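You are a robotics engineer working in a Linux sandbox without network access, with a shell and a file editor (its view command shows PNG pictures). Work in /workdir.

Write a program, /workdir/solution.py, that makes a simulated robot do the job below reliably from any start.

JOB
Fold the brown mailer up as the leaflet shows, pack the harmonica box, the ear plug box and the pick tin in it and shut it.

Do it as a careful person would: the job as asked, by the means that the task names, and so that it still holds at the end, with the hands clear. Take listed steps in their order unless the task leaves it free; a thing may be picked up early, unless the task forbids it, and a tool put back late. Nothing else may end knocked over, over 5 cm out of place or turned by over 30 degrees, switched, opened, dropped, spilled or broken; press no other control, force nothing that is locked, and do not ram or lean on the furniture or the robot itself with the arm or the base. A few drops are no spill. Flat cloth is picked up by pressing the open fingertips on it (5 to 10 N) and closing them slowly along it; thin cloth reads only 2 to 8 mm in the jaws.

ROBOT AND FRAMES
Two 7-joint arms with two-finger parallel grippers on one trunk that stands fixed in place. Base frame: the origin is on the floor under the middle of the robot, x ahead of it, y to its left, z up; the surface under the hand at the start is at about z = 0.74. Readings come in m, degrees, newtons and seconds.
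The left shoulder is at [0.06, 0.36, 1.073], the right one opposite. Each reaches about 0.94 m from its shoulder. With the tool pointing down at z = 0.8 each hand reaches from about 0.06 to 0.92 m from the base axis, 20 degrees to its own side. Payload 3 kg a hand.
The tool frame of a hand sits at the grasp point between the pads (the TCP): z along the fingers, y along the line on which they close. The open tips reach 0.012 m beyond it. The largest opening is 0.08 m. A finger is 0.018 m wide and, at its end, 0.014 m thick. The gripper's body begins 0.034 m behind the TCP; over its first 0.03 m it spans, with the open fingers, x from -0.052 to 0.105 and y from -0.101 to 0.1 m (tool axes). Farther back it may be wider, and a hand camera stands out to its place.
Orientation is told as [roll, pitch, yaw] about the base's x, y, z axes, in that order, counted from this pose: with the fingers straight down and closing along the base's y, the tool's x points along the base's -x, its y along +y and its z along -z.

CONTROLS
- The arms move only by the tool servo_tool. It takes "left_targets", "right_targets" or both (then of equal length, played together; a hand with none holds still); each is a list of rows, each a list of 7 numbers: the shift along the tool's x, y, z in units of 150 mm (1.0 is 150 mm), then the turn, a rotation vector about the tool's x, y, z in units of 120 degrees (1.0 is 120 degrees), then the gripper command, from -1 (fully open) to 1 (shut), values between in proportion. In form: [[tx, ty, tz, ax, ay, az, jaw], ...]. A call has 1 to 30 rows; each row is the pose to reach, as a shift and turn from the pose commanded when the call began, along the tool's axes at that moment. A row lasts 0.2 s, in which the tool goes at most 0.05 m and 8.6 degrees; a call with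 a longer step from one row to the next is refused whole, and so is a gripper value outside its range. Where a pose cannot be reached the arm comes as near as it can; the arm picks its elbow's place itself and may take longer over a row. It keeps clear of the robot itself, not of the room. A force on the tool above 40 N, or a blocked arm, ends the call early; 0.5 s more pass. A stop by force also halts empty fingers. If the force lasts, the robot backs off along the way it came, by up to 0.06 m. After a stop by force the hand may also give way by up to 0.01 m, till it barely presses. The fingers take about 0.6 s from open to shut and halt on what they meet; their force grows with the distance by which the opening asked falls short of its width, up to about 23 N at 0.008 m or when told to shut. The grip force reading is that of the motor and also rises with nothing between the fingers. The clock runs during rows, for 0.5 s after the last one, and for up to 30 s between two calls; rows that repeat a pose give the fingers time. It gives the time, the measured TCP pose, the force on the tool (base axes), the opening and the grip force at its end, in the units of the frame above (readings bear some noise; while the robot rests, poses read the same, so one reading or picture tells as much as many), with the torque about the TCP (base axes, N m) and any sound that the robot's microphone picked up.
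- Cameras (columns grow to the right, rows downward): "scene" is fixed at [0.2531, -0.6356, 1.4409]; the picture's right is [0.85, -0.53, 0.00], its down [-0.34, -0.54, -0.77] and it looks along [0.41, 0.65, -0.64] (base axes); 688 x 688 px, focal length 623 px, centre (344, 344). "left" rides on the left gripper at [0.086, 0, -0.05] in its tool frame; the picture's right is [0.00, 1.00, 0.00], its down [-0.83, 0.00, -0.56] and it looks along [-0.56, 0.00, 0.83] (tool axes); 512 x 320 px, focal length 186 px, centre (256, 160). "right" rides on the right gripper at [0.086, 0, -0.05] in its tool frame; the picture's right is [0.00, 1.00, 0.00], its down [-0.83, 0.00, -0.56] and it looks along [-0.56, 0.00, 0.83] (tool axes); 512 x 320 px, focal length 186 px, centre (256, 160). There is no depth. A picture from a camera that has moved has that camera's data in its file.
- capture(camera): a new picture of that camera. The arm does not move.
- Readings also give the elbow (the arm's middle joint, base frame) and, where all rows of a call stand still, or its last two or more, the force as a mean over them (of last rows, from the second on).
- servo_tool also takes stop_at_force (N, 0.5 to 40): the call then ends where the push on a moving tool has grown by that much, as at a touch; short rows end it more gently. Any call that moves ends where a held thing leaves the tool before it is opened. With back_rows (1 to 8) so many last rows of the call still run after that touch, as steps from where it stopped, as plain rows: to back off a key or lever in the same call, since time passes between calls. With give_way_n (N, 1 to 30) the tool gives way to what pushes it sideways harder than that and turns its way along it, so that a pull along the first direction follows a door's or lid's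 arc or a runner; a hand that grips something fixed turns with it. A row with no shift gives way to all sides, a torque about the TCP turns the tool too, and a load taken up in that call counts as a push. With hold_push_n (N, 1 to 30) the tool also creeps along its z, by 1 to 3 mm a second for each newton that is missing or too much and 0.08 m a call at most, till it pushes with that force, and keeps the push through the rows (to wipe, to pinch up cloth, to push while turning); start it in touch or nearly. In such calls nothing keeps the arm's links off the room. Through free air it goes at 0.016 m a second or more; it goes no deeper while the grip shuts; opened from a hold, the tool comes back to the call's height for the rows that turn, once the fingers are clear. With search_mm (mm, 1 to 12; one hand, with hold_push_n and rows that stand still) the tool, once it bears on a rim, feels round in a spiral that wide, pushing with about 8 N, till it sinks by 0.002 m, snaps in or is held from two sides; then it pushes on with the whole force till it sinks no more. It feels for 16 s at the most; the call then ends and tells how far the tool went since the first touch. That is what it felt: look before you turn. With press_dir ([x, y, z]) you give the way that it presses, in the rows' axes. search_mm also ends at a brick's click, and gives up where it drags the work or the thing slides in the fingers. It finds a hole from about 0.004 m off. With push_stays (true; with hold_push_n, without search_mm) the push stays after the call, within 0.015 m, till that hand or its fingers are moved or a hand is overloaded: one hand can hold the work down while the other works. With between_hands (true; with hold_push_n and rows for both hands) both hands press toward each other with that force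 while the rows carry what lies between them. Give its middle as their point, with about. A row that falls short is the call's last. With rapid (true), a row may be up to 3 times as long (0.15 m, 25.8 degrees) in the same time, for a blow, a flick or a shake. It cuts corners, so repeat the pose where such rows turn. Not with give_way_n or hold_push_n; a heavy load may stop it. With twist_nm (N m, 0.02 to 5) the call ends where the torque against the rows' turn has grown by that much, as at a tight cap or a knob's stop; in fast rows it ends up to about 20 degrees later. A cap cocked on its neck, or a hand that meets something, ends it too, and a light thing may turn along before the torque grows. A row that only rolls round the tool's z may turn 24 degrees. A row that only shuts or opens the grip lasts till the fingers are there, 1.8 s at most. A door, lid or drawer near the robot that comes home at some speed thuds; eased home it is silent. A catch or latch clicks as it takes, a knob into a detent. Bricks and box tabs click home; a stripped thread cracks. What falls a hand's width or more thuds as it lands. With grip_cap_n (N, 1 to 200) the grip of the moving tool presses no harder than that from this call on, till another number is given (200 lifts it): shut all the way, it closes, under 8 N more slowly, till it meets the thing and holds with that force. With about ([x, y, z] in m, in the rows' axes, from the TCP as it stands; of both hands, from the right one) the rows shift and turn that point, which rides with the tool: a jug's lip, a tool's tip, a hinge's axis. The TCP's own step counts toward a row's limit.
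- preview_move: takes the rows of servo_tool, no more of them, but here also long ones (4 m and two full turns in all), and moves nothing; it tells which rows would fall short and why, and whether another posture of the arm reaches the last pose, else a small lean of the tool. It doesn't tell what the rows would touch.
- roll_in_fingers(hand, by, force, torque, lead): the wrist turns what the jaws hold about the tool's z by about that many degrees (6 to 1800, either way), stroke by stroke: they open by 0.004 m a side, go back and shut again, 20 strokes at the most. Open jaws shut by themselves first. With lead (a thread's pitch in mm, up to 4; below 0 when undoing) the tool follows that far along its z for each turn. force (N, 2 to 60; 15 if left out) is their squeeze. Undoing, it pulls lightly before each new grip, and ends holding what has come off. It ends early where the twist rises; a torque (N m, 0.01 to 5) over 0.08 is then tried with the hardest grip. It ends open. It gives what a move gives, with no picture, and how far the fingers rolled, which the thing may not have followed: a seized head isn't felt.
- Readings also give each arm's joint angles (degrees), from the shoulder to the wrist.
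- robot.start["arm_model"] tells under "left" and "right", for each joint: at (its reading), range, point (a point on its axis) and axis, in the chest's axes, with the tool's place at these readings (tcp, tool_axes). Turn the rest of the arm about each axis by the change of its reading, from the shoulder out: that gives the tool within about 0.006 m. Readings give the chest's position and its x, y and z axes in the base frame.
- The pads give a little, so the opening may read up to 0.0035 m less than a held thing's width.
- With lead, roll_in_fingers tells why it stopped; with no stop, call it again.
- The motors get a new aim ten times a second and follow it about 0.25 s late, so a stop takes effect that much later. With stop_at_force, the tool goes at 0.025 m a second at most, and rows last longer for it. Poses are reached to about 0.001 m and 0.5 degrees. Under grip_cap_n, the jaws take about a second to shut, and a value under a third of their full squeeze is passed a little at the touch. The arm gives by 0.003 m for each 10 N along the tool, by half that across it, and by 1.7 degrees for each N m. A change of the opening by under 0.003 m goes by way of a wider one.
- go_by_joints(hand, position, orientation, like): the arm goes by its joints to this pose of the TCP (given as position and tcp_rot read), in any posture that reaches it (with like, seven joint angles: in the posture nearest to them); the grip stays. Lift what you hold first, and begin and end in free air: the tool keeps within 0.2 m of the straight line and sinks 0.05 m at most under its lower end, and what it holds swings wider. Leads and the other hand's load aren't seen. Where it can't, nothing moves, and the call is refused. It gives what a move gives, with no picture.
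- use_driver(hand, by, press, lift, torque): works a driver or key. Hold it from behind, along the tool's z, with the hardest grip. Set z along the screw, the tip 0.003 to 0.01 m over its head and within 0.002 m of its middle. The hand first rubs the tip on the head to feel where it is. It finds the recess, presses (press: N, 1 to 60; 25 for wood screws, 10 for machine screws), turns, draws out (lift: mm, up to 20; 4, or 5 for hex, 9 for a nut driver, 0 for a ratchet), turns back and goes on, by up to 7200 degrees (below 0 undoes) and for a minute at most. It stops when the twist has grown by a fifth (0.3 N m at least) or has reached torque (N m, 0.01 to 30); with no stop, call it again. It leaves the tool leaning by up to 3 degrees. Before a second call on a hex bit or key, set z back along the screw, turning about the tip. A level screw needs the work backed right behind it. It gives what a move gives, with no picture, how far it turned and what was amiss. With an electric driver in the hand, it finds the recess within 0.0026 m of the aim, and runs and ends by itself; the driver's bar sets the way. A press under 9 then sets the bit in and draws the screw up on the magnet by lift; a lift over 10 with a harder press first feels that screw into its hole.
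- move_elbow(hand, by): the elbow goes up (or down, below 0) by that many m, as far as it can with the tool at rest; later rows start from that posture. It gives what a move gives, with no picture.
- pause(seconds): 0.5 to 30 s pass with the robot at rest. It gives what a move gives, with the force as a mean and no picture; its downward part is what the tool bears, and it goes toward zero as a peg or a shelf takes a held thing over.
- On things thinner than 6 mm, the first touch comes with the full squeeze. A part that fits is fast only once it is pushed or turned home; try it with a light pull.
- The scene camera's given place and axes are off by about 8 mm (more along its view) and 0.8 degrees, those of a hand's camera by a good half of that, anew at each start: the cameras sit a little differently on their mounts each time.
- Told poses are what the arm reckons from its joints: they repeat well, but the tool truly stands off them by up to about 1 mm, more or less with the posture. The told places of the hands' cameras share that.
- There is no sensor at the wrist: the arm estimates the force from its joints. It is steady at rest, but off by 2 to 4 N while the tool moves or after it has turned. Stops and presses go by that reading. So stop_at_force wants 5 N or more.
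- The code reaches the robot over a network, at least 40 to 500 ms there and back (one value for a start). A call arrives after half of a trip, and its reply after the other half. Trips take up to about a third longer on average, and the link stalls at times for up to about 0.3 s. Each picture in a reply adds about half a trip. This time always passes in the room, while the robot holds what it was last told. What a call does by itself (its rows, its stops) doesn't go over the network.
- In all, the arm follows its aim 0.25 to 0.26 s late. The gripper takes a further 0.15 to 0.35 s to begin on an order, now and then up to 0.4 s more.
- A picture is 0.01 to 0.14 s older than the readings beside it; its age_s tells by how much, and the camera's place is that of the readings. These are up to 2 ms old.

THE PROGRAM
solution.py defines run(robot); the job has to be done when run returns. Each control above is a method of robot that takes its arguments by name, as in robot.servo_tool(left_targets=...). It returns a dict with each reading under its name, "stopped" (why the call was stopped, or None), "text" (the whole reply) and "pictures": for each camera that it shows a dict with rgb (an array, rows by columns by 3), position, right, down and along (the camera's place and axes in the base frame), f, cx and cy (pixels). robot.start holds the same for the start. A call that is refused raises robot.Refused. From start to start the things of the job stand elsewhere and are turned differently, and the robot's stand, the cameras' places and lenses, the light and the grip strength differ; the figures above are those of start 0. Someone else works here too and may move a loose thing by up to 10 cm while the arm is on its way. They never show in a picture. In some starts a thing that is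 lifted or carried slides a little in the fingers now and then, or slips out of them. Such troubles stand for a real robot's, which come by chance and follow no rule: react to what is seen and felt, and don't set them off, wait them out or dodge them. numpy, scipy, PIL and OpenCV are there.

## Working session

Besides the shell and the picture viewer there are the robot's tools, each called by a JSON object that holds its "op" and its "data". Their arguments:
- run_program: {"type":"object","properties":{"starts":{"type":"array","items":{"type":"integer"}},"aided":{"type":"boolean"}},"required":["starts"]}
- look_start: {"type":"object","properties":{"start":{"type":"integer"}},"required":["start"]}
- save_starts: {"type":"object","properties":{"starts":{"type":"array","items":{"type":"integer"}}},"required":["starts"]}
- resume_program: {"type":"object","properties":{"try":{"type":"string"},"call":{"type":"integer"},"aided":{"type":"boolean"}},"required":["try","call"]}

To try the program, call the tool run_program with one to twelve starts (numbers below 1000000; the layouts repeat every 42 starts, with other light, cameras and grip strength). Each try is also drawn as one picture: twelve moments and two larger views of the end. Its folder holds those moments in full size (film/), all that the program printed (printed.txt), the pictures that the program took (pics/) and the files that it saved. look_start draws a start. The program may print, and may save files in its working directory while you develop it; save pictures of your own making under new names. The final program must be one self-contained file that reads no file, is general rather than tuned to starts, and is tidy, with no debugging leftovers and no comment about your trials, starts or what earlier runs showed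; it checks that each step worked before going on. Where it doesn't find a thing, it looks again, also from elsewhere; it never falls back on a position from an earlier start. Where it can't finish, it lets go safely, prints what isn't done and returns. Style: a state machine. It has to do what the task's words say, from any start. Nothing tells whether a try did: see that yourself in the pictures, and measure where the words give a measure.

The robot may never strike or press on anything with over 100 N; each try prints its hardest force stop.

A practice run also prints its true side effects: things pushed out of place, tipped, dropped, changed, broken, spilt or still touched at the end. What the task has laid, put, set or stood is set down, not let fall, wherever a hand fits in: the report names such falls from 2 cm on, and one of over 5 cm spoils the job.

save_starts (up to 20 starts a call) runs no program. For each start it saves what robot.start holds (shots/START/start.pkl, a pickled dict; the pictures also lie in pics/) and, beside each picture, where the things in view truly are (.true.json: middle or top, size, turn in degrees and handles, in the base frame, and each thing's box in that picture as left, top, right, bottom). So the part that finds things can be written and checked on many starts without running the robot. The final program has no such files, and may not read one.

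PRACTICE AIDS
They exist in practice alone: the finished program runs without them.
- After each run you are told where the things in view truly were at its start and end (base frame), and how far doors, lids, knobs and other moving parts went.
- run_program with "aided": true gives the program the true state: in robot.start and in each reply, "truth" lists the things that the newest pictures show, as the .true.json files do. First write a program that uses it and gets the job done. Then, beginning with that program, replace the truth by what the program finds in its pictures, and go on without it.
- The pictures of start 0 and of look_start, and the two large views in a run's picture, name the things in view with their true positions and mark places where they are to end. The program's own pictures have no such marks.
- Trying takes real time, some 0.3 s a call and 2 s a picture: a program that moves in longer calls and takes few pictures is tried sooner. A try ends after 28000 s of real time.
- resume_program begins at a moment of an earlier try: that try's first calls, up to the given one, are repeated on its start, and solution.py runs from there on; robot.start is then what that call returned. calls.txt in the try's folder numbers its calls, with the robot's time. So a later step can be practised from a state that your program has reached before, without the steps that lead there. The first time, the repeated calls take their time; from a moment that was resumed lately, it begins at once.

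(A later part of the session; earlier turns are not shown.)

```bash
cd /workdir && cat src/a_head.py src/c_vision.py src/d_search.py
```

```text
"""Fold the brown mailer, pack the three things in it and shut it.

Lengths are in mm and angles in degrees.  The mailer's own frame lies on the table under the
middle of its floor: X points to the lid, Y to the left.  A side is +1 (left) or -1 (right).
"""
import re
from collections import Counter, namedtuple
from contextlib import suppress
from functools import partial
from itertools import cycle, product

import cv2
import numpy as np
from scipy.linalg import block_diag
from scipy.optimize import least_squares
from scipy.spatial.transform import Rotation

TABLE = 740.0
HANDS = ('left', 'right')
LEFT, RIGHT = 1, -1
UP = (0, 0, 1)
DOWN = np.diag([-1.0, 1.0, -1.0])       # tool axes with the fingers straight down
TIP = np.array([0.0, 0.0, 12.0])        # middle of the fingertips in the tool frame


# ---------------------------------------------------------------- geometry

def sind(a):
    return np.sin(np.radians(a))


def cosd(a):
    return np.cos(np.radians(a))


def unit(a):
    return np.array([cosd(a), sind(a)])


def wrap(a, middle=0.0, period=360.0):
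    return (a - middle + period / 2) % period - period / 2 + middle


def turn_by(vector):
    return cv2.Rodrigues(np.radians(np.asarray(vector, float)))[0]


def turn_of(matrix):
    return Rotation.from_matrix(matrix).as_rotvec(degrees=True)


def rx(a):
    return turn_by((a, 0, 0))


def ry(a):
    return turn_by((0, a, 0))


def rz(a):
    return turn_by((0, 0, a))


def span(a, b, step):
    """Values from a to b, both included, at most step apart."""
    return np.linspace(a, b, 2 + int(abs(b - a) / step))


def corners(low, high):
    return np.array([(x, y, z) for x in (low[0], high[0]) for y in (low[1], high[1])
                     for z in (low[2], high[2])], float)


def hand_on(side):
    return 'left' if side == LEFT else 'right'


def hand_boxes(gap):
    """The hand as boxes (low and high corner) in its tool frame; the first four are fingers."""
    g = gap / 2
    return np.array([
        [(-9, g, -7), (9, g + 14, 12)], [(-9, -g - 14, -7), (9, -g, 12)],
        [(-11, g + 5, -36), (11, g + 26, -7)], [(-11, -g - 26, -36), (11, -g - 5, -7)],
        [(-24, -103, -108), (24, 103, -34)],        # body
        [(-52, -16, -86), (-24, 16, -45)],          # block behind the body
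        [(67, -14, -69), (105, 14, -31)],           # camera
        [(-22, -88, -140), (22, 0, -108)],          # handle on the last link
        [(-44, -44, -290), (44, 44, -108)]], float)  # last link


# ---------------------------------------------------------------- seeing

MOUNT = {hand: [f'{hand} camera {k}' for k in ('x', 'y', 'z', 'rx', 'ry', 'rz')] for hand in HANDS}
MOUNTS = MOUNT['left'] + MOUNT['right']
MOUNT_DOUBT = np.diag(np.square((3.5, 3.5, 8, 0.4, 0.4, 0.4) * 2))
# Brightness, warmth and yellowness of a log colour, each scaled to the grain of a picture.
CHANNELS = np.float32([[15, 15, 15], [80, 0, -80], [-73, 140, -67]])
CARD_COLOUR = np.array([1.27, 1.0, 0.705])
Fit = namedtuple('Fit', 'merit quality state')


def closed(mask):
    return cv2.morphologyEx(mask.astype(np.uint8), cv2.MORPH_CLOSE, np.ones((5, 5)))


class View:
    """A picture from a hand camera, with the places of both hands at that moment."""

    def __init__(self, hand, picture, hands):
        self.hand, self.hands = hand, hands
        self.rgb = np.asarray(picture['rgb'])
        self.eye = np.array(picture['position']) * 1000
        self.axes = np.array([picture[k] for k in ('right', 'down', 'along')]).T
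        self.focal, self.middle = picture['f'], np.array([picture['cx'], picture['cy']]) - 0.5
        self.size = np.array(self.rgb.shape[1::-1])
        self.colour = cv2.GaussianBlur(self.rgb.astype(np.float32), (0, 0), 0.6) + 8

    def camera(self, state):
        """Place and axes, corrected by what is known of the camera's mount."""
        fix = np.array([state[k] for k in MOUNT[self.hand]])
        return self.eye + self.axes @ fix[:3], self.axes @ turn_by(fix[3:])

    def project(self, state, points):
        eye, axes = self.camera(state)
        p = (points - eye) @ axes
        return self.middle + self.focal * p[..., :2] / np.maximum(p[..., 2:], 1e-3)

    def shows(self, state, points):
        """Which of the points lie in the picture and not behind a hand."""
        eye, axes = self.camera(state)
        pixel = self.project(state, points)
        seen = ((pixel > 4) & (pixel < self.size - 5)).all(1) & ((points - eye) @ axes[:, 2] > 25)
        for hand, (tcp, tool, gap) in self.hands.items():
            e, ray = (eye - tcp) @ tool, (points[seen] - eye) @ tool + 1e-9
            boxes = hand_boxes(gap)[:4 if hand == self.hand else None] + [[-3], [3]]
            reach = (boxes[:, :, None] - e) / ray
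            enter, leave = reach.min(1).max(2), reach.max(1).min(2)
            seen[seen] = ~((enter < leave) & (enter < 1) & (leave > 0)).any(0)
        return seen

    def sample(self, image, state, points):
        """The values of an image of this view at those of the points that it shows."""
        column, row = np.round(self.project(state, points[self.shows(state, points)])).astype(int).T
        return image[row, column]

    def white_balance(self, state):
        """Gains that take out this camera's colour cast, judged by the flat blank."""
        middle = np.array([(x, y, 3) for x in range(-110, 260, 10) for y in range(-60, 61, 10)])
        points = middle @ rz(state['yaw']).T + (state['x'], state['y'], TABLE)
        card = np.median(self.sample(self.rgb, state, points), 0)
        return np.float32(CARD_COLOUR * card[1] / card)

    def hsv(self, state):
        balanced = (self.colour - 8) * state.get(self.hand + ' white', 1)
        return cv2.split(cv2.cvtColor(balanced, cv2.COLOR_RGB2HSV))

    def coloured(self, state, hues, dullest):
        """Where the picture has a hue within that range, and at least that saturation."""
        hue, saturation, _ = self.hsv(state)
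        mask = (wrap(hue, 120) > hues[0]) & (wrap(hue, 120) < hues[1]) & (saturation > dullest)
        return closed(mask)

    def pale(self, state, richest):
        """Where the picture has at most that saturation, and is neither dark nor green or blue."""
        _, saturation, value = self.hsv(state)
        printed = self.coloured(state, (80, 260), 0.1)
        mask = (saturation < richest) & (value > 0.35 * np.median(value)) & (printed == 0)
        return cv2.morphologyEx(mask.astype(np.uint8), cv2.MORPH_OPEN, np.ones((5, 5)))

    def steps_near(self, pixel, tangent, reach=30):
        """Sharp colour steps beside edge points: offsets in pixels, and strengths from 0 to 1."""
        normal = tangent[:, ::-1] * [-1, 1]
        offsets = np.arange(-reach - 2, reach + 3)
        grid = (pixel[:, None, None] + normal[:, None, None] * offsets[:, None, None]
                + tangent[:, None, None] * np.linspace(-3, 3, 5)[:, None]).astype(np.float32)
        patch = cv2.remap(self.colour, grid.reshape(len(pixel), -1, 2), None, cv2.INTER_LINEAR,
                          borderMode=cv2.BORDER_REPLICATE).reshape(*grid.shape[:3], 3)
        line = patch.mean(2)
        level = cv2.blur(line, (7, 1))[:, 1:-1]
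        across = np.linalg.norm(((line[:, 2:] - line[:, :-2]) / level) @ CHANNELS.T, axis=2)
        along = np.linalg.norm(((patch[:, 1:-1, -1] - patch[:, 1:-1, 0]) / level) @ CHANNELS.T,
                               axis=2) / 3
        before, here, after = across[:, :-2], across[:, 1:-1], across[:, 2:]
        floor = cv2.erode(across, np.ones((1, 7))) + 0.7 * along
        height = np.maximum(across - floor, 0)[:, 1:-1] * ((here > before) & (here >= after))
        shift = 0.5 * (after - before) / np.maximum(2 * here - before - after, 1e-3)
        rival = 0.3 * cv2.dilate(height, np.ones((1, 9))) + 2.0
        strength = height ** 2 / (height ** 2 + rival ** 2)
        best = np.argsort(-strength, axis=1)[:, :10]
        return (np.take_along_axis(offsets[2:-2] + np.clip(shift, -0.5, 0.5), best, 1),
                np.take_along_axis(strength, best, 1))


def edge_evidence(views, state, keys):
    """For each edge point in view: how the keys move it, and the steps beside it."""
    points, along, sharp = BLANK.edges(state)
    nudged = [{**state, key: state[key] + 0.1} for key in keys]
    moved = [points if 'camera' in key else BLANK.edges(other)[0]
             for key, other in zip(keys, nudged)]
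    parts = [(np.zeros((0, len(keys))), np.zeros((0, 10)), np.zeros((0, 10)))]
    for view in views:
        seen = sharp & view.shows(state, points)
        seen[seen] = ~BLANK.hides(state, view.camera(state)[0], points[seen])
        pixel = view.project(state, points)
        tangent = view.project(state, points + along) - pixel
        length = np.linalg.norm(tangent, axis=1, keepdims=True)
        seen &= length[:, 0] > 0.2
        if seen.any():
            pixel, tangent = pixel[seen], tangent[seen] / length[seen]
            normal = tangent[:, ::-1] * [-1, 1]
            slope = [((view.project(other, p[seen]) - pixel) * normal).sum(1) / 0.1
                     for other, p in zip(nudged, moved)]
            parts.append((np.reshape(slope, (len(keys), len(pixel))).T,
                          *view.steps_near(pixel, tangent)))
    return [np.concatenate(part) for part in zip(*parts)]


def fit_mailer(views, guess, doubt):
    """Match the model's edges to the pictures.  doubt tells how far each value may be off.

    The cameras' mounts are refined along with them.
    """
    keys = list(doubt) + MOUNTS
    covariance = block_diag(np.diag(np.square(list(doubt.values()))), guess['mount doubt'])
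    trust, prior = np.linalg.inv(covariance), np.array([guess[key] for key in keys])
    state, values = dict(guess), prior.copy()
    starts = np.random.default_rng(0).multivariate_normal(0 * prior, 1.5 * covariance, 12)
    starts[0] = 0
    for blur in (0.6, 0.2, 0.05):
        slope, offset, strength = edge_evidence(views, state, keys)
        spread = (slope @ covariance * slope).sum(1)
        results = []
        for step in starts:
            for width in blur * 0.7 ** np.arange(10):
                variance = (0.6 + width ** 2 * spread)[:, None]
                near = strength * np.exp(-0.5 * (offset - (slope @ step)[:, None]) ** 2 / variance)
                weight = 0.15 * near / (near.sum(1, keepdims=True) + 0.25) / variance
                normal = (slope.T * weight.sum(1)) @ slope + trust
                step = np.linalg.solve(normal, slope.T @ (weight * offset).sum(1)
                                       + trust @ (prior - values))
            change = values + step - prior
            results.append((near.max(1, initial=0).sum() - change @ trust @ change, step, normal))
        _, step, normal = max(results, key=lambda result: result[0])
        values += step
        state.update(zip(keys, values))
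        starts = starts[:4] * 0.4
    state['mount doubt'] = np.linalg.inv(normal)[len(doubt):, len(doubt):] + MOUNT_DOUBT / 300
    _, offset, strength = edge_evidence(views, state, [])
    backed = (strength * np.exp(-0.5 * (offset / 1.2) ** 2)).max(1, initial=0)
    return Fit((backed - 0.25).sum(), backed.sum() / (len(backed) + 20), state)


def best_of(fits, head_start=0.0):
    """The best fit; the first one, which is the expected one, may be given a head start."""
    return max(fits, key=lambda fit: fit.merit + head_start * (fit is fits[0]))


CELL = 4.0
GRID_X, GRID_Y = np.arange(60, 1200, CELL), np.arange(-560, 760, CELL)
GROUND = np.stack(np.meshgrid(GRID_X, GRID_Y, [TABLE + 1.5], indexing='ij'), -1)[:, :, 0]
LEAFLET_SLOPE = 0.53
Thing = namedtuple('Thing', 'size bevel hues bare_bottom')
THINGS = {'ear plug box': Thing((68, 48, 18), 0, [(95, 175)], False),
          'pick tin': Thing((61, 37, 17), 4, [(-15, 12), (-15, 14)], True),
          'harmonica box': Thing((106, 32, 22), 0, [(205, 255), (212, 255), (215, 255)], False)}
Lying = namedtuple('Lying', 'pose size')    # x, y and yaw; length, width and height as it lies
STANCES = [([0, 1, 2], 1), ([0, 2, 1], 2), ([1, 2, 0], 2)]      # order of the sides, handicap


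def yellow_map(view, state):
    """The table plane from above: how yellow it is (wood more than card), and where it is seen."""
    pixel = view.project(state, GROUND).astype(np.float32)
    yellow = np.log(cv2.remap(view.colour, pixel, None, cv2.INTER_LINEAR) + 1) @ CHANNELS[2]
    seen = view.shows(state, GROUND[::3, ::3].reshape(-1, 3)).reshape(len(GRID_X[::3]), -1)
    seen = cv2.erode(cv2.resize(seen.astype(np.float32), yellow.shape[::-1]), np.ones((5, 5)))
    return cv2.GaussianBlur(yellow, (0, 0), 1.2), seen


def yellow_slopes(views, state):
    """The way in which the table plane gets more like the wood."""
    total, count = 0.0, 0.0
    for view in views:
        yellow, seen = yellow_map(view, state)
        slope = np.dstack(np.gradient(yellow))
        total += seen[..., None] * slope / (np.linalg.norm(slope, axis=2, keepdims=True) + 0.4)
        count += seen[..., None]
    return (total / np.maximum(count, 1)).astype(np.float32)


def blank_candidates(slopes, count=3):
    """The poses at which the flat blank's outline suits the map best."""
    half = 72
    cells = np.stack(np.meshgrid(*[np.arange(-half, half + 1) * CELL] * 2, indexing='ij'), -1)
    found = []
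    for yaw in range(-120, 240, 4):
        card = BLANK.panel_at(cells @ rz(yaw)[:2, :2]) < 255
        outward = -np.dstack(np.gradient(cv2.GaussianBlur(card.astype(np.float32), (0, 0), 1.5)))
        _, score, _, (j, i) = cv2.minMaxLoc(cv2.matchTemplate(slopes, outward, cv2.TM_CCORR))
        found.append((score, {'x': GRID_X[i + half], 'y': GRID_Y[j + half], 'yaw': float(yaw)}))
    peaks = [b for a, b, c in zip(found[-1:] + found, found, found[1:] + found)
             if a[0] < b[0] >= c[0]]
    return [pose for _, pose in sorted(peaks, key=lambda peak: -peak[0])[:count]]


def table_corner(view, state):
    """The table's front left corner: it bounds what is about as yellow as the blank, or more."""
    yellow, seen = yellow_map(view, state)
    around = GROUND[..., :2] - (state['x'], state['y'])
    card = (BLANK.panel_at(around @ rz(state['yaw'])[:2, :2]) < 255) & (seen > 0)
    near = (around[..., 0] < 250) & (around[..., 1] > -250)
    votes = np.clip(yellow - np.median(yellow[card]) + 2.5, -2, 2) * seen * near
    enclosed = votes[::-1].cumsum(0)[::-1].cumsum(1)
    return GROUND[np.unravel_index(np.argmax(enclosed), enclosed.shape)][:2]


def leaflet_corner(views, state, table):
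    """The left end of the foot of the pale leaflet that leans at the back of the table."""
    spots = np.array([(*(table + (x, -y)), TABLE)
                      for x in range(260, 440, 4) for y in range(330, 600, 4)])
    rim = np.array([[(0, -2 * d, 0), (LEAFLET_SLOPE * d, 0, d)] for d in range(5, 80, 5)])
    inward, score = np.array([(4, 0, 6), (0, -6, 0)]), 0.0
    for view in views:
        pale = np.minimum(view.colour[..., 2] / view.colour[..., 0], 0.8)
        for sign in (1, -1):
            pixel = view.project(state, spots[:, None] + (rim + sign * inward).reshape(-1, 3))
            score += sign * cv2.remap(pale, pixel.astype(np.float32), None, cv2.INTER_LINEAR,
                                      borderMode=cv2.BORDER_REPLICATE).sum(1)
    return spots[np.argmax(score), :2]


def patches(mask):
    """The convex outlines of a mask's larger patches."""
    contours = cv2.findContours(mask, cv2.RETR_EXTERNAL, cv2.CHAIN_APPROX_SIMPLE)[0]
    hulls = [cv2.convexHull(contour)[:, 0] for contour in contours]
    return [hull for hull in hulls if cv2.contourArea(hull) > 150]


def fit_outline(view, state, hull, thing, order, base):
    """Fit a thing, with its sides in that order, to an outline: the error, and how it lies."""
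    size = np.array(thing.size)[order]
    eye, axes = view.camera(state)
    rays = np.c_[(hull - view.middle) / view.focal, np.ones(len(hull))] @ axes.T
    top = eye + rays * (TABLE + base + 0.7 * size[2] - eye[2]) / np.minimum(rays[:, 2:], -0.1)
    middle, sides, angle = cv2.minAreaRect(top[:, :2].astype(np.float32))
    if not (0.7 < max(sides) / size.max() < 1.8 and min(sides) > 0.7 * size[1]):
        return np.inf, None
    halves = (np.array(thing.size) / 2 - np.eye(3)[:2] * thing.bevel)[:, order]
    shape = np.vstack([corners(-half, half) for half in halves])
    ways = unit(np.arange(0, 360, 10))
    extent = (hull @ ways).max(0)

    def misfit(pose):
        points = shape @ rz(pose[2]).T + (pose[0], pose[1], TABLE + base + size[2] / 2)
        gaps = (view.project(state, points) @ ways).max(0) - extent
        return gaps - np.clip(gaps.mean(), 0, 2.5)      # colour ends short of the edge

    fit = min((least_squares(misfit, [*middle, angle + turn], method='lm') for turn in (0, 90)),
              key=lambda fit: fit.cost)
    return np.sqrt(np.mean(fit.fun ** 2) / cv2.contourArea(hull)), Lying(fit.x, size)


def find_thing(view, state, name, base=0.0):
    """How a thing lies at that height, by its colour's outline; flat, unless it is clearly not."""
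    thing = THINGS[name]
    masks = [(view.coloured(state, *colour), 1) for colour in product(thing.hues, (0.2, 0.1))]
    if thing.bare_bottom:
        masks += [(closed(masks[0][0] | view.pale(state, most)), 1.5) for most in (0.24, 0.32)]
    best, least = None, np.inf
    for mask, handicap in masks:
        for hull, (order, stance_handicap) in product(patches(mask), STANCES):
            error, lying = fit_outline(view, state, hull, thing, order, base)
            if error < 0.06 and error * handicap * stance_handicap < min(least, 0.11):
                best, least = lying, error * handicap * stance_handicap
    return best
```

```bash
cd /workdir && cat src/f_eyes.py src/g_plan.py src/i_pack.py
```

```text
# ---------------------------------------------------------------- keeping track

GOOD_FIT, FAIR_FIT, POOR_FIT = 0.44, 0.38, 0.3
RIGHT_REST = Way(np.array([450.0, -150.0, 1030.0]), rz(90) @ DOWN, 80)
ELBOW_IN = [-48, -45, 70, 139, 45, 68, -96]     # lets the right hand lean far out for folding
ELBOW_UP = [29, -15, 0, 142, 0, 53, -62]
LEFT_ELBOW_UP = [-10, -5, 10, 142, 3, 45, -60]
LEFT_ELBOW_OUT = [-55, 5, 40, 141, -8, 43, -10]     # keeps the left arm clear of the right one


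class Eyes:
    """What is known of the mailer's place and folds, of the table and of the three things."""

    def __init__(self, arms):
        self.arms = arms
        self.state = {**dict.fromkeys(POSE + NAMES[1:] + MOUNTS, 0.0), 'mount doubt': MOUNT_DOUBT}
        self.views, self.things = [], {}
        self.table_corner = self.leaflet = None

    @property
    def frame(self):
        return Frame(*(self.state[key] for key in POSE[:3]))

    def look(self, **ways):
        """Move these hands and take a picture with each."""
        self.arms.move({hand: [way] for hand, way in ways.items()}, free=True)
        return [self.arms.view(hand) for hand in ways]

    def fit_blank(self, views, poses):
        """The best fit of the flat blank near one of the poses, with its lid at either end."""
        guesses = [{**self.state, **pose, 'yaw': wrap(pose['yaw'] + turn, 60)}
                   for pose in poses for turn in (0, 180)]
        doubt = {'x': 6, 'y': 6, 'yaw': 2.5}
        return best_of([fit_mailer(views, guess, doubt) for guess in guesses])

    def survey(self):
        """Find the flat blank from high above, then calibrate both cameras on it."""
        views = [self.arms.view(hand) for hand in HANDS]
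        candidates = blank_candidates(yellow_slopes(views, self.state))
        fit = self.fit_blank(views, candidates + [self.state])
        if fit.quality < POOR_FIT:
            return False
        pose = {key: fit.state[key] for key in POSE}
        middle = np.array([pose['x'], pose['y'], TABLE])
        views += self.look(left=camera_at(middle + (-20, 110, 190), ry(26) @ DOWN),
                           right=camera_at(middle + (-50, -220, 150), rz(90) @ DOWN))
        views += self.look(left=camera_at(middle + (90, 110, 200), ry(-10) @ rz(-179) @ DOWN))
        fit = self.fit_blank(views, [pose])
        if fit.quality < FAIR_FIT:
            return False
        self.state = fit.state
        for view in views[-2:]:
            self.state[view.hand + ' white'] = view.white_balance(self.state)
        self.table_corner = table_corner(views[0], self.state)
        self.leaflet = leaflet_corner(views[:2], self.state, self.table_corner)
        self.note_things(views[:2])
        return True

    def on_table(self, place):
        x, y = place - self.table_corner
        behind_leaflet = place[0] > self.leaflet[0] + 10 and place[1] < self.leaflet[1]
        return 0 < x < 530 and y < 0 and not behind_leaflet

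    def note_things(self, views):
        for view in views:
            for name in THINGS:
                lying = find_thing(view, self.state, name)
                if lying and self.on_table(lying.pose[:2]):
                    self.things[name] = lying

    def search(self, expected, spreads):
        """The best fit around the last pose, from starts that lie farther and farther off."""
        doubt = {name: 3 for name in ('front', 'back', 'lid', 'flap') if self.state[name]}
        doubt.update(dict.fromkeys(expected, 6), x=4, y=4, yaw=1.5)
        guess, chance = {**self.state, **expected}, np.random.default_rng(0)
        fits = [fit_mailer(self.views, guess, {**doubt, 'x': 1, 'y': 1, 'yaw': 0.8})]
        for spread in spreads:
            start = self.frame.pose + chance.uniform(-1, 1, 3) * (spread, spread, spread / 6)
            fits.append(fit_mailer(self.views, {**guess, **dict(zip(POSE, start))}, doubt))
            if best_of(fits).quality > GOOD_FIT:
                break
        return best_of(fits, head_start=15)

    def glance(self, expected, wanted=FAIR_FIT):
        """Whether the mailer is seen near its last place, with these folds about as expected."""
        self.views = [self.arms.view(hand) for hand in HANDS]
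        fit = self.search(expected, np.linspace(0, 24, 7))
        if fit.quality > wanted:
            self.state = fit.state
        return fit.quality > wanted

    def locate(self, expected=(), spare=()):
        """Find the mailer.  If a glance does not show it, the spare hands rise to see more."""
        if self.glance(dict(expected)):
            return
        for hand in spare:
            back = self.arms.aim[hand]
            self.views += self.look(**{hand: Way(back.place + (0, 0, 70))})
            self.arms.go(hand, back._replace(step=20), free=True)
        fit = self.search(dict(expected), np.linspace(0, 1, 120) ** 0.5 * 110)
        if fit.quality < POOR_FIT:
            raise Trouble('the mailer is not to be seen')
        self.state = fit.state

    def angle_of(self, panel, least):
        """The angle of a fold in the last pictures; it may have sprung back as far as least."""
        fits = [fit_mailer(self.views, {**self.state, panel: start}, {panel: 7})
                for start in span(self.state[panel], least, 20)]
        self.state[panel] = best_of(fits, head_start=4).state[panel]
        return self.state[panel]

    def measure(self, panel, expected, least, spare=()):
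        self.locate({panel: expected}, spare)
        return self.angle_of(panel, least)

    def look_for_things(self, place, height):
        eye = (*place, TABLE + height)
        self.note_things(self.look(right=camera_at(eye, rz(90) @ DOWN, gap=80)))

    def look_closely(self, lying):
        x, y, _ = lying.pose
        out = (min(x, self.leaflet[0] - 70), y - 90) - RIGHT_SHOULDER
        self.look_for_things(RIGHT_SHOULDER + out * min(1, 690 / np.linalg.norm(out)), 230)

    def find(self, name):
        """Look for a thing on the table: first where it was last seen, then all over."""
        if name in self.things:
            self.look_closely(self.things.pop(name))
        for offset in ((150, -620), (120, -400), (120, -780), (260, -480)):
            if name not in self.things:
                self.look_for_things(self.table_corner + offset, 330)
                if name in self.things:
                    self.look_closely(self.things[name])
        return self.things.get(name)


# ---------------------------------------------------------------- finding room

# Where the right hand stands out farthest from the mailer: place, axes and gap.
FARTHEST_RIGHT = [((-8, -275, 29), rx(28) @ DOWN, 0), ((86, -158, 127), from_side(RIGHT, 80), 0),
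                  ((47, -150, 52), from_side(RIGHT, 75, 1), 80)]


def shortfall(value, wanted):
    return np.maximum(wanted - value, 0)


def leaflet_points(corner):
    """The sloping face and the left end of the leaflet's stand."""
    heights = range(0, 270, 15)
    face = [(LEAFLET_SLOPE * z, -y, z) for z in heights for y in range(0, 420, 15)]
    end = [(x, 0, z) for z in heights for x in range(0, 200, 15) if x > LEAFLET_SLOPE * z]
    return np.array(face + end) + (*corner, TABLE)


def thing_points(things):
    """Points all over the tops of the things."""
    grid = np.array([(x, y, 1) for x in np.linspace(-0.5, 0.5, 7) for y in (-0.5, 0, 0.5)])
    return np.vstack([np.zeros((0, 3))] + [Frame(*pose).to_base(grid * size)
                                           for pose, size in things.values()])


def hand_clearance(way, points):
    inside = (points - way.place) @ way.axes
    low, high = hand_boxes(way.gap).transpose(1, 0, 2)[:, :, None]
    return np.maximum(low - inside, inside - high).max(2).min()


class Room:
    """Where the open blank can lie and be slid without pushing anything."""

    def __init__(self, eyes):
        self.corner = eyes.table_corner
        self.obstacles = np.vstack([leaflet_points(eyes.leaflet), thing_points(eyes.things)])
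        self.points = self.obstacles[self.obstacles[:, 2] < TABLE + 25, :2] @ (1, 1j)
        air = (BLANK.map[::BLANK.SCALE, ::BLANK.SCALE] == 255).astype(np.uint8)
        self.distance = (cv2.distanceTransform(air, cv2.DIST_L2, 5)
                         - cv2.distanceTransform(1 - air, cv2.DIST_L2, 5))

    def clearance(self, poses):
        seen = (self.points - (poses[..., :2] @ (1, 1j))[..., None]) \
            * np.exp(-1j * np.radians(poses[..., 2:]))
        i, j = (np.clip(v + BLANK.BORDER, 0, len(self.distance) - 1).astype(int)
                for v in (seen.real, seen.imag))
        return self.distance[i, j].min(-1)

    def work_place(self, lid_flat):
        """The pose for folding: on the table, in reach of both hands, and with room for them.

        Behind a lid that lies flat, the left hand needs room to the wall of the room.
        """
        farthest = min(self.corner[0] + 188, 620) if lid_flat else 620
        nearest = min(max(475, self.corner[0] + 100), farthest)
        poses = np.array([(x, y, 0) for x in span(nearest, farthest, 8)
                          for y in self.corner[1] - np.arange(110, 210, 8)])
        reach = np.linalg.norm(poses[:, :2] - (50, 28) - RIGHT_SHOULDER, axis=1)
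        for_blank = self.clearance(poses)
        for_hand = np.array([[hand_clearance(Frame(*pose).way(*reaching), self.obstacles)
                              for reaching in FARTHEST_RIGHT] for pose in poses])
        cost = (np.linalg.norm(poses[:, :2] - (492, self.corner[1] - 170), axis=1)
                + 2 * shortfall(for_blank, 40) + 5 * shortfall(for_blank, 8)
                + (2 * shortfall(for_hand, 25) + 10 * shortfall(for_hand, 12)).sum(1)
                + 20 * shortfall(RIGHT_REACH, reach))
        return poses[np.argmin(cost)]

    def path(self, start, goal, grip_y):
        """Poses from start to goal, by way of the detour that keeps best clear."""
        detours = np.random.default_rng(0).normal(size=(300, 1, 3)) * (50, 60, 15)
        detours[0] = 0
        share = np.linspace(0, 1, 25)[:, None]
        poses = start + (goal - start) * share + detours * np.sin(np.pi * share)
        heading = np.exp(1j * np.radians(poses[..., 2]))
        hand = poses[..., :2] @ (1, 1j) + (-70 + 1j * grip_y) * heading
        faults = (shortfall(self.clearance(poses), 15)
                  + 3 * shortfall(RIGHT_REACH, abs(hand - RIGHT_SHOULDER @ (1, 1j)))
                  + 3 * shortfall(poses[..., 0] - self.corner[0], 80)
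                  + 3 * shortfall(self.corner[1] - poses[..., 1], 110))
        length = np.linalg.norm(np.diff(poses, axis=1) * (1, 1, 3), axis=2).sum(1)
        return poses[np.argmin(3 * faults.sum(1) + length)]


def grasps_of(pose, size):
    """Ways to take a thing from above, the best first, and whether they take it squarely across.

    For a thing that lies far off, the hand leans toward its shoulder.
    """
    length, width, height = size
    out = pose[:2] - RIGHT_SHOULDER
    reach = np.linalg.norm(out)
    hinge = np.r_[out[1], -out[0], 0] / reach
    lean = turn_by(hinge * np.clip((reach + 15 - RIGHT_REACH) / 4, 0, 22))
    frame, grasps = Frame(*pose[:2], 0), []
    for skew, gap in ((0, width + 24), (0, width + 12), (90, length + 12), (22, 80), (-22, 80)):
        for yaw in wrap(pose[2] + skew, 45, 180) + np.array([0, 180]):
            if gap <= 80 and yaw < 200:
                axes = lean @ rz(yaw) @ DOWN
                ways = (frame.way((0, 0, height - 10), axes, gap),
                        frame.touch((0, 0, 3), UP, axes, gap))
                grasps.append((max(ways, key=lambda way: way.place[2]), skew == 0))
    return grasps


def choose_grasp(lying, obstacles):
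    return max(grasps_of(*lying), key=lambda grasp: min(hand_clearance(grasp[0], obstacles), 5))


def open_spot(lying, grasp, corner, obstacles):
    """Where to set down a thing that is held askew, so that it can then be taken squarely."""
    pose, size = lying
    skew = lean_and_yaw('right', grasp.axes)[2] - pose[2]
    low = obstacles[obstacles[:, 2] < TABLE + 80, :2]

    def merit(spot):
        x, y, yaw = spot
        hands = [Way(np.r_[x, y, grasp.place[2]], rz(yaw) @ DOWN, 80),
                 grasps_of((x, y, yaw - skew), size)[0][0]]
        room = min(30, np.linalg.norm(low - (x, y), axis=1).min() - size[0] / 2,
                   *(hand_clearance(hand, obstacles) for hand in hands))
        return (room - np.linalg.norm(pose[:2] - (x, y)) / 50
                - shortfall(RIGHT_REACH - 40, np.linalg.norm(RIGHT_SHOULDER - (x, y))))

    x, y, yaw = max([(*(corner + (x, -y)), yaw) for x in range(80, 260, 35)
                     for y in range(340, 590, 30) for yaw in (0, 45, 90, 135)], key=merit)
    return Way(np.r_[x, y, grasp.place[2]], rz(yaw) @ DOWN)


class Packing(Folding):
    """The steps that fill and shut the box."""

    def __init__(self, robot):
        super().__init__(robot)
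        self.grasp = None           # where the thing in the right hand was taken

    def turn_box(self):
        """Turn the box's front to the right hand and its lid to the left one."""
        self.hold_front(WING_HOLDS[LEFT])
        x = max(480, self.eyes.table_corner[0] + 110)
        ahead = x + 28 - RIGHT_SHOULDER[0]
        farthest = RIGHT_SHOULDER[1] + np.sqrt(RIGHT_REACH ** 2 - ahead ** 2)
        y = min(max([200] + [pose[1] + 170 for pose, _ in self.eyes.things.values()]), farthest)
        if not self.slide(np.linspace(self.grip.frame.pose, (x, y, 85), 25), ['left']):
            return False
        self.release_front()
        self.rest_right_arm(ELBOW_UP)
        return True

    def obstacles(self, name):
        others = {other: lying for other, lying in self.eyes.things.items() if other != name}
        return np.vstack([leaflet_points(self.eyes.leaflet), thing_points(others),
                          BLANK.edges(self.eyes.state)[0]])

    def has_thing(self):
        return self.arms.aim['right'].gap == 0 and self.arms.width('right') > 12

    def pick_up(self, name, pose, grasp):
        """Take the thing, making sure on the way down that it has not been moved."""
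        def above(height, **pace):
            return grasp._replace(place=grasp.place + (0, 0, height), **pace)

        self.go('right', above(130))
        for height, pace in ((70, 30), (20, 15)):
            view, = self.eyes.look(right=above(height, step=pace))
            seen = find_thing(view, self.eyes.state, name)
            if seen is None or np.linalg.norm(seen.pose[:2] - pose[:2]) > 12:
                break
            grasp = grasp._replace(place=grasp.place + (seen.pose - pose) * (1, 1, 0))
            pose = seen.pose
        else:
            if self.go('right', above(14, step=6), above(0, step=4), insist=False):
                self.go('right', Way(gap=0, rows=2))
            if self.has_thing():
                self.grasp = grasp
                return True
            self.go('right', Way(gap=grasp.gap, rows=2))
        self.go('right', above(130, step=25), free=True)
        return False

    def set_down(self, place, axes, lift):
        """Carry the held thing to a place on the table, turn it there and let go."""
        up = (0, 0, lift)
        self.go('right', Way(np.r_[self.arms.aim['right'].place[:2], place[2] + lift], step=8),
                Way(place + up, step=25), Way(axes=axes))
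        if self.has_thing():
            self.go('right', Way(place + (0, 0, 8), step=12), Way(place, step=3), insist=False)
        self.go('right', Way(gap=80, rows=2), Way(place + (0, 0, 130)), free=True)

    def tip_over(self, height, grasp, obstacles):
        """Lay a thing flat that stands on edge: astride it, push toward the side with more room."""
        def room(way):
            to_edge = way.place[0] - self.eyes.table_corner[0]
            return min(hand_clearance(way, obstacles), to_edge - height)

        push = (grasp.gap / 2 + 0.4 * height) * grasp.axes[:, 1] * (1, 1, 0)
        end = max((grasp._replace(place=grasp.place + side * push, step=4) for side in (1, -1)),
                  key=room)
        self.go('right', grasp._replace(place=grasp.place + (0, 0, 100)), free=True)
        self.go('right', grasp._replace(step=10), end, insist=False)
        self.go('right', self.shifted('right', (0, 0, 100)), free=True)

    def drag_from_box(self, name, lying):
        """Draw a thing away from the front wall, with the fingertips pressing on its top."""
        frame, top = self.eyes.frame, lying.size[2]
        x, y, _ = (lying.pose - frame.pose) @ frame.turn

        def tips(z, **pace):
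            return frame.touch((min(x + 8, -66), y, top + z), UP, ry(-15) @ DOWN, 0, **pace)

        self.go('right', tips(110), tips(15, step=20), free=True)
        self.go('right', tips(-2.5, step=2), insist=False)
        start = self.arms.pose('right')[0] - (0, 0, 2.5)
        end = start - (175 + x) * frame.turn[:, 0]
        self.go('right', Way(start), Way(end, step=8), Way(end + (0, 0, 110)), free=True)
        self.eyes.things[name] = lying._replace(pose=np.r_[end[:2], 0])

    def lay_in_box(self, name, height):
        """Carry the held thing over the box, see how it sits in the fingers, and set it down."""
        x, y, yaw, base = BERTHS[name]
        axes = rz(yaw) @ DOWN
        self.go('right', self.shifted('right', (0, 0, 10), step=5),
                self.shifted('right', (0, 0, 105)),
                self.eyes.frame.way((x, y, 115), axes, step=30), free=True)
        self.eyes.locate(spare=['left'])
        if not self.has_thing():
            return
        frame, (tcp, tool) = self.eyes.frame, self.arms.pose('right')
        seen = find_thing(self.eyes.views[1], self.eyes.state, name, tcp[2] - TABLE - 2 - height)
        if seen:
            x, y = (x, y) - np.clip((seen.pose[:2] - tcp[:2]) @ tool[:2, 0], -15, 15) * axes[:2, 0]
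        lowest = max(base + height - 9, 42 if yaw else 32)      # the hand's body clears the walls
        self.go('right', frame.way((x, y, 95), axes, step=15),
                frame.way((x, y, lowest), axes, step=8), insist=False)
        self.go('right', Way(gap=min(self.arms.width('right') + 9, 80), rows=3),
                frame.way((x, y, 70), axes, step=10), frame.way((x, y, 110), axes))

    def lies_in_box(self, name):
        """Whether about as much of the thing's colour shows in the box as its top would cover."""
        frame, state, (*_, yaw, base) = self.eyes.frame, self.eyes.state, BERTHS[name]
        (length, width, height), _, hues, bare_bottom = THINGS[name]
        view, = self.eyes.look(right=frame.way((15, -15, 150), rz(yaw) @ DOWN, 80))
        inside = np.array([(x, y, base + height) for x in range(-46, 47) for y in range(-80, 81)])
        in_shade = view.coloured(state, hues[0], dullest=0.05)
        if bare_bottom:
            in_shade |= view.pale(state, 0.34)
        area = view.sample(in_shade, state, frame.to_base(inside)).sum()
        return 0.3 < area / (length * width) < 1.6

    def pack(self, name):
        """Lay the thing in the box; if it can only be taken askew, move it into the open first."""
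        lying, frame = self.eyes.find(name), self.eyes.frame
        if lying is None or (abs((lying.pose - frame.pose) @ frame.turn)[:2] < (46, 80)).all():
            return self.lies_in_box(name)
        obstacles, (_, width, height) = self.obstacles(name), lying.size
        grasp, square = choose_grasp(lying, obstacles)
        if hand_clearance(grasp, BLANK.edges(self.eyes.state)[0]) < 5:
            self.drag_from_box(name, lying)
        elif height > 1.6 * width:
            self.tip_over(height, grasp, obstacles)
        elif self.pick_up(name, lying.pose, grasp):
            if square and self.arms.width('right') < width + 3:
                self.lay_in_box(name, height)
                return self.lies_in_box(name)
            spot = open_spot(lying, self.grasp, self.eyes.table_corner, obstacles)
            self.set_down(*spot[:2], lift=32)
            self.eyes.things[name] = lying._replace(pose=np.r_[spot.place[:2], 0])
        return False

    def let_go(self):
        """A thing still in the hand goes back to where it was taken."""
        if self.grasp and self.has_thing():
            with suppress(Trouble):
                self.set_down(*self.grasp[:2], lift=105)
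        super().let_go()

    def before_box(self):
        """Where the right hand turns between pointing down and pointing at the front wall."""
        return self.eyes.frame.way((-150, 0, 170), ry(-20) @ rz(-130) @ DOWN)

    def on_lid(self, lid, lean=65, radius=76, off=0, **pace):
        """The left fingertips on the outside of the lid."""
        x, z = LID_CREASE + radius * unit(90 + lid) + (1.5 + off) * unit(lid)
        return self.eyes.frame.touch((x, 15, z), (cosd(lid), 0, sind(lid)), ry(lean) @ DOWN, 60,
                                     **pace)

    def from_front(self, x, z, slope=0, y=-15, **pace):
        """The right fingertips, nearly level, on a face that looks to the front."""
        return self.eyes.frame.touch((x, y, z), (-cosd(slope), 0, sind(slope)),
                                     ry(-80) @ rz(180) @ DOWN, 60, **pace)

    def on_flap(self, lid, slope, radius, **pace):
        x, z = (LID_CREASE + 94.5 * unit(90 + lid) + radius * unit(270 - slope)
                + 1.5 * unit(180 - slope))
        return self.from_front(x, z, slope, **pace)

    def bring_lid_over(self):
        """The left hand brings the lid over till its wings are in; the right steadies the box."""
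        frame, front, on_lid = self.eyes.frame, self.from_front, self.on_lid
        self.rest_right_arm(ELBOW_IN)
        self.arms.move({'left': [frame.way((200, 0, 220), ry(20) @ DOWN), on_lid(-97, 75, 160)],
                        'right': [self.before_box(), front(-100, 110)]}, free=True)
        self.eyes.locate(spare=HANDS)
        self.arms.move({'left': [on_lid(-97, 75, 86, step=15)], 'right': [front(-41, 92)]},
                       free=True)
        self.go('right', front(-41, 84, step=4), front(-41, 77.5, step=1.5),
                front(-37, 77.5, step=1.5))
        self.go('left', *[on_lid(a, np.interp(a, (-40, 30), (75, 65)),
                                 np.interp(a, (-70, -30), (86, 76)), step=12)
                          for a in span(-97, TUCKING_LID, 7.6)])
        self.arms.wait(3)
        self.go('right', front(-38, 85, step=3), front(-100, 86, step=20), front(-110, 150),
                free=True)
        self.eyes.state.update(back=90, flap=70)
        return self.eyes.measure('lid', TUCKING_LID, 0) > TUCKING_LID / 2

    def tuck_flap(self):
        """Bend the flap down, and lower the lid till the flap is behind the front wall."""
        self.go('left', self.on_lid(TUCKING_LID, step=6))
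        self.go('right', self.from_front(-110, 150), self.on_flap(TUCKING_LID, 88, 50, step=20),
                *[self.on_flap(TUCKING_LID, a, np.interp(a, (9, 75), (34, 50)), step=8)
                  for a in span(75, 9, 12)])
        lids = span(TUCKING_LID, 61, 3)
        radii = np.linspace(34, 24, len(lids))
        self.arms.move({'left': [self.on_lid(a) for a in lids],
                        'right': [self.on_flap(a, 9, radius) for a, radius in zip(lids, radii)]})
        self.go('right', self.from_front(-70, 100, step=10), self.from_front(-130, 110), free=True)
        self.eyes.state.update(lid=58, front=83)
        return self.eyes.measure('flap', 103, 60) > 86

    def press_lid_shut(self):
        """Press the lid down, and meanwhile push back the front wall that the flap has spread."""
        front, on_lid = partial(self.from_front, y=-35), self.on_lid
        self.go('left', *[on_lid(a, np.interp(a, (61, 75), (65, 38)), step=6)
                          for a in span(np.clip(self.eyes.state['lid'] - 8, 61, 80), 86, 4)],
                on_lid(90, 38, off=-6, step=1.5))
        self.go('right', front(-75, 62, step=20), front(-62, 62, step=5), front(-48, 62, step=1.5))
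        self.arms.wait(6)
        self.go('left', on_lid(90, 38, off=10, step=3), on_lid(90, 20, 0, 100), free=True)
        self.go('right', front(-62, 62, step=3), front(-130, 110, step=25), free=True)
        self.eyes.state.update(lid=88, flap=91, back=90)
        return self.eyes.measure('front', 88, 70, HANDS) > 82 and self.eyes.angle_of('lid', 50) > 82

    def clear_hands(self):
        self.go('left', self.shifted('left', (60, 0, 90)), free=True)
        self.go('right', self.before_box(), RIGHT_REST, free=True)
        return True


# ---------------------------------------------------------------- the state machine

def states_of(job):
    """The states in their order: what each does, and how often it may be entered."""
    states = {'survey': (job.survey, 5),
              'make room at the front edge': (job.make_room, 4),
              'pry up the front wall': (job.pry_front, 8),
              'fold the front wall': (job.fold_front, 4),
              'turn the blank to the robot': (job.turn_to_robot, 3),
              'slide the blank into place': (job.slide_blank, 4),
              'crease the back wall': (job.crease_back, 3),
              'raise the back wall': (job.raise_back, 3),
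              'set the back wall': (job.set_back, 3),
              'slide the mailer into place': (job.slide_on, 3)}
    for side in (RIGHT, LEFT):
        states[f'fold the {hand_on(side)} front ear'] = (partial(job.fold_front_ear, side), 3)
        states[f'fold the {hand_on(side)} back ear'] = (partial(job.fold_back_ear, side), 3)
    states['straighten the back wall'] = (job.straighten_back, 3)
    for side in (LEFT, RIGHT):
        states[f'roll in the {hand_on(side)} wall'] = (partial(job.roll_side_wall, side), 2)
    for side in (RIGHT, LEFT):
        states[f'fold the {hand_on(side)} wing'] = (partial(job.fold_wing, side), 3)
    states['open the lid'] = (job.open_lid, 2)
    states['turn the box'] = (job.turn_box, 3)
    for name in BERTHS:
        states[f'pack the {name}'] = (partial(job.pack, name), 9)
    states['bring the lid over'] = (job.bring_lid_over, 1)
    states['tuck the flap in'] = (job.tuck_flap, 3)
    states['press the lid shut'] = (job.press_lid_shut, 3)
    states['take the hands away'] = (job.clear_hands, 1)
    return states


def run(robot):
    """A state that worked leads to the next, one that did not to itself or to the one it names."""
    job = Packing(robot)
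    states = states_of(job)
    order = list(states) + ['done']
    state, visits = order[0], Counter()
    try:
        while state != 'done':
            step, limit = states[state]
            visits[state] += 1
            if visits[state] > limit:
                raise Trouble(f'it did not work in {limit} tries')
            outcome = step()
            if isinstance(outcome, str):
                state = outcome
            elif outcome:
                state = order[order.index(state) + 1]
        print('The mailer is folded, packed and shut.')
    except Trouble as trouble:
        print(f'Stopped at "{state}": {trouble}.')
        print('Not done:', ', '.join(order[order.index(state):-1]))
        with suppress(Trouble):
            job.let_go()
```

```bash
cd /workdir && cat tmp/ft2.py; cat dev/off.py; cat dev/edge.txt; cat dev/build.sh dev/res.sh; ls runs | tail -32; nproc
```

```text
from off import *
import pickle, time, multiprocessing as mp
D=pickle.load(open('tmp/surveys.pkl','rb')); np.set_printoptions(precision=3,suppress=True,linewidth=200)
def errs(v,st,name,masks):
    th=THINGS[name]; H=[h for m in masks for h in patches(m)]
    return [min([fit_outline(v,st,h,th,o,0) for h in H]+[(np.inf,None)],key=lambda x:x[0]) for o in ([0,1,2],[0,2,1],[1,2,0])]
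def one(run):
    st=D[run]['state']; out=[]; P=handpics(run); V=[(v,'survey') for v in pair(P[0],P[1])]
    for p in P[-50:]:
        if 'right' in os.path.basename(p):
            tcp,T,_=handpose(json.load(open(p[:-4]+'.json')))
            if T[2,2]<-0.9 and tcp[1]<110: V.append((single(p),os.path.basename(p)[:3]))
    for v,tag in V:
        tcp=v.hands[v.hand][0]
        for name,th in THINGS.items():
            e=errs(v,st,name,[v.coloured(st,*c) for c in product(th.hues,(0.2,0.1))]); b=min(e,key=lambda x:x[0])
            if b[0]<0.06: out.append((name,run[5:],tag,[x[0] for x in e],np.linalg.norm(b[1].pose[:2]-tcp[:2]),tcp[2]))
        e=errs(v,st,'pick tin',[v.pale(st,r) for r in (0.24,0.32)]); b=min(e,key=lambda x:x[0])
        if b[0]<0.06: out.append(('pale',run[5:],tag,[x[0] for x in e],b[1].pose[:2]-D[run]['corner'],tcp[2]))
    return out
if __name__=='__main__':
    R=sum(mp.Pool().map(one,[r for r in D if r>'runs/058' and not r.endswith('t41')]),[]); pickle.dump(R,open('tmp/ft2.pkl','wb'))
    for name in THINGS:
        A=[r for r in R if r[0]==name and (r[2]=='survey' or r[4]<60)]; A.sort(key=lambda r:min(r[3][1:])/r[3][0]); print(name,len(A),'flat err pct',np.percentile([r[3][0] for r in A],[50,90,99]))
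        for r in A[:5]: print('   ',r[1],r[2],np.array(r[3]),round(r[5]))
    A=[r for r in R if r[0]=='pale' and min(np.array(r[3])*(1,2,2))<0.06]; print('pale',len(A),sum(r[2]=='survey' for r in A))
    for r in sorted(A,key=lambda r:r[3][0])[:8]: print('   ',r[1],r[2],np.array(r[3]),r[4].round(),round(r[5]))
"""Offline views from a run's pictures (hand poses derived from the camera data)."""
import json, glob, os, sys, numpy as np
from PIL import Image
src=''.join(open(f).read() for f in sorted(glob.glob('/workdir/src/*.py')))
exec(src)
CAM=np.array([[0,1,0],[-0.829,0,-0.559],[-0.559,0,0.829]]).T
def pic(path):
    j=json.load(open(path[:-4]+'.json')); j['rgb']=np.array(Image.open(path).convert('RGB')); return j
def handpose(j,gap=80):
    A=np.array([j[k] for k in ('right','down','along')]).T; T=A@CAM.T
    return (np.array(j['position'])*1000-T@(86,0,-50),T,gap)
def handpics(run):
    return [p for p in sorted(glob.glob(run+'/pics/*.png')) if 'scene' not in p and not os.path.basename(p).startswith('000')]
def pair(pl,pr,gl=80,gr=80):
    L,R=pic(pl),pic(pr); H={'left':handpose(L,gl),'right':handpose(R,gr)}
    return [View('left',L,H),View('right',R,H)]
def single(p,gap=80):
    j=pic(p); h='left' if 'left' in p else 'right'; return View(h,j,{h:handpose(j,gap)})
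S0={**dict.fromkeys(POSE + NAMES[1:] + MOUNTS, 0.0), 'mount doubt': MOUNT_DOUBT}
class FakeArms:
    def __init__(s,run):
        P=handpics(run); s.q=pair(P[0],P[1])+pair(P[2],P[3]); s.q.append(pair(P[4],P[3])[0])
    def view(s,hand): return s.q.pop(0)
    def move(s,*a,**k): pass
def surveyed(run):
    e=Eyes(FakeArms(run)); ok=e.survey(); return e if ok else None
_pack=Packing.pack; _todo=set(STAGE)
def _dpack(self,name):
    if name in _todo:
        _todo.remove(name); ly=self.eyes.find(name); (x,y,yaw),(l,w,h)=ly; fr=Frame(x,y,0)
        if name!='harmonica box':
            A=rz(wrap(yaw+90,45,180)); a0,a1=A@ry(-22)@DOWN,A@ry(52)@DOWN
            self.go('right',fr.way((0,0,120),a0,80),fr.way((0,0,30),a0),fr.way((0,0,7),a0,step=4),Way(gap=0,rows=3)); self.go('right',fr.way((0,0,70),a0,step=10),fr.way((0,0,70),a1),fr.way((0,0,w/2+3),a1,step=4),Way(gap=80,rows=4),fr.way((0,0,130),a1,step=10),free=True)
        else:
            A=rz(wrap(yaw,45,180)); a0,a1=A@DOWN,A@rx(62)@DOWN
            self.go('right',fr.way((0,0,120),a0,60),fr.way((0,0,30),a0),fr.way((0,0,12),a0,step=4),Way(gap=0,rows=3)); self.go('right',fr.way((0,0,120),a0,step=10),fr.way((0,0,120),a1),fr.way((0,0,82),a1),Way(gap=40,rows=4),fr.way(A@(0,-50,100),a1),free=True)
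        self.eyes.find(name); t=_D.T.get(name); log('  STAGED',name,t['centre'],t.get('tilt'))
    return _pack(self,name)
Packing.pack=_dpack
cd /workdir; cat src/*.py > solution.py; [ "$1" = dbg ] && cat dev/dbg.py >> solution.py; [ -n "$2" ] && echo "$2" >> solution.py; python3 -m py_compile solution.py && wc -l solution.py; rm -rf __pycache__
# res.sh RUN STATE UNTIL : debug build that resumes at that state; prints the call number
cd /workdir; sh dev/build.sh dbg "UNTIL=$3" >/dev/null
python3 - "$1" "$2" <<'E'
import pickle,sys,re
b=pickle.load(open(f'/workdir/runs/{sys.argv[1]}/state.pkl','rb'))[int(sys.argv[2])]
open('/workdir/solution.py','a').write(f'RESUME={b!r}\n'); print('call',pickle.loads(b)['n'])
E
062_start204
063_start204
064_start182
065_start206
066_start215
066_start216
066_start219
066_start224
066_start232
066_start233
066_start237
066_start238
066_start241
066_start246
066_start40
066_start41
067_start211
067_start217
067_start220
067_start222
067_start230
067_start235
067_start236
067_start239
067_start240
067_start242
067_start248
067_start251
068_start240
069_start206
070_start206
071_start206
2
```

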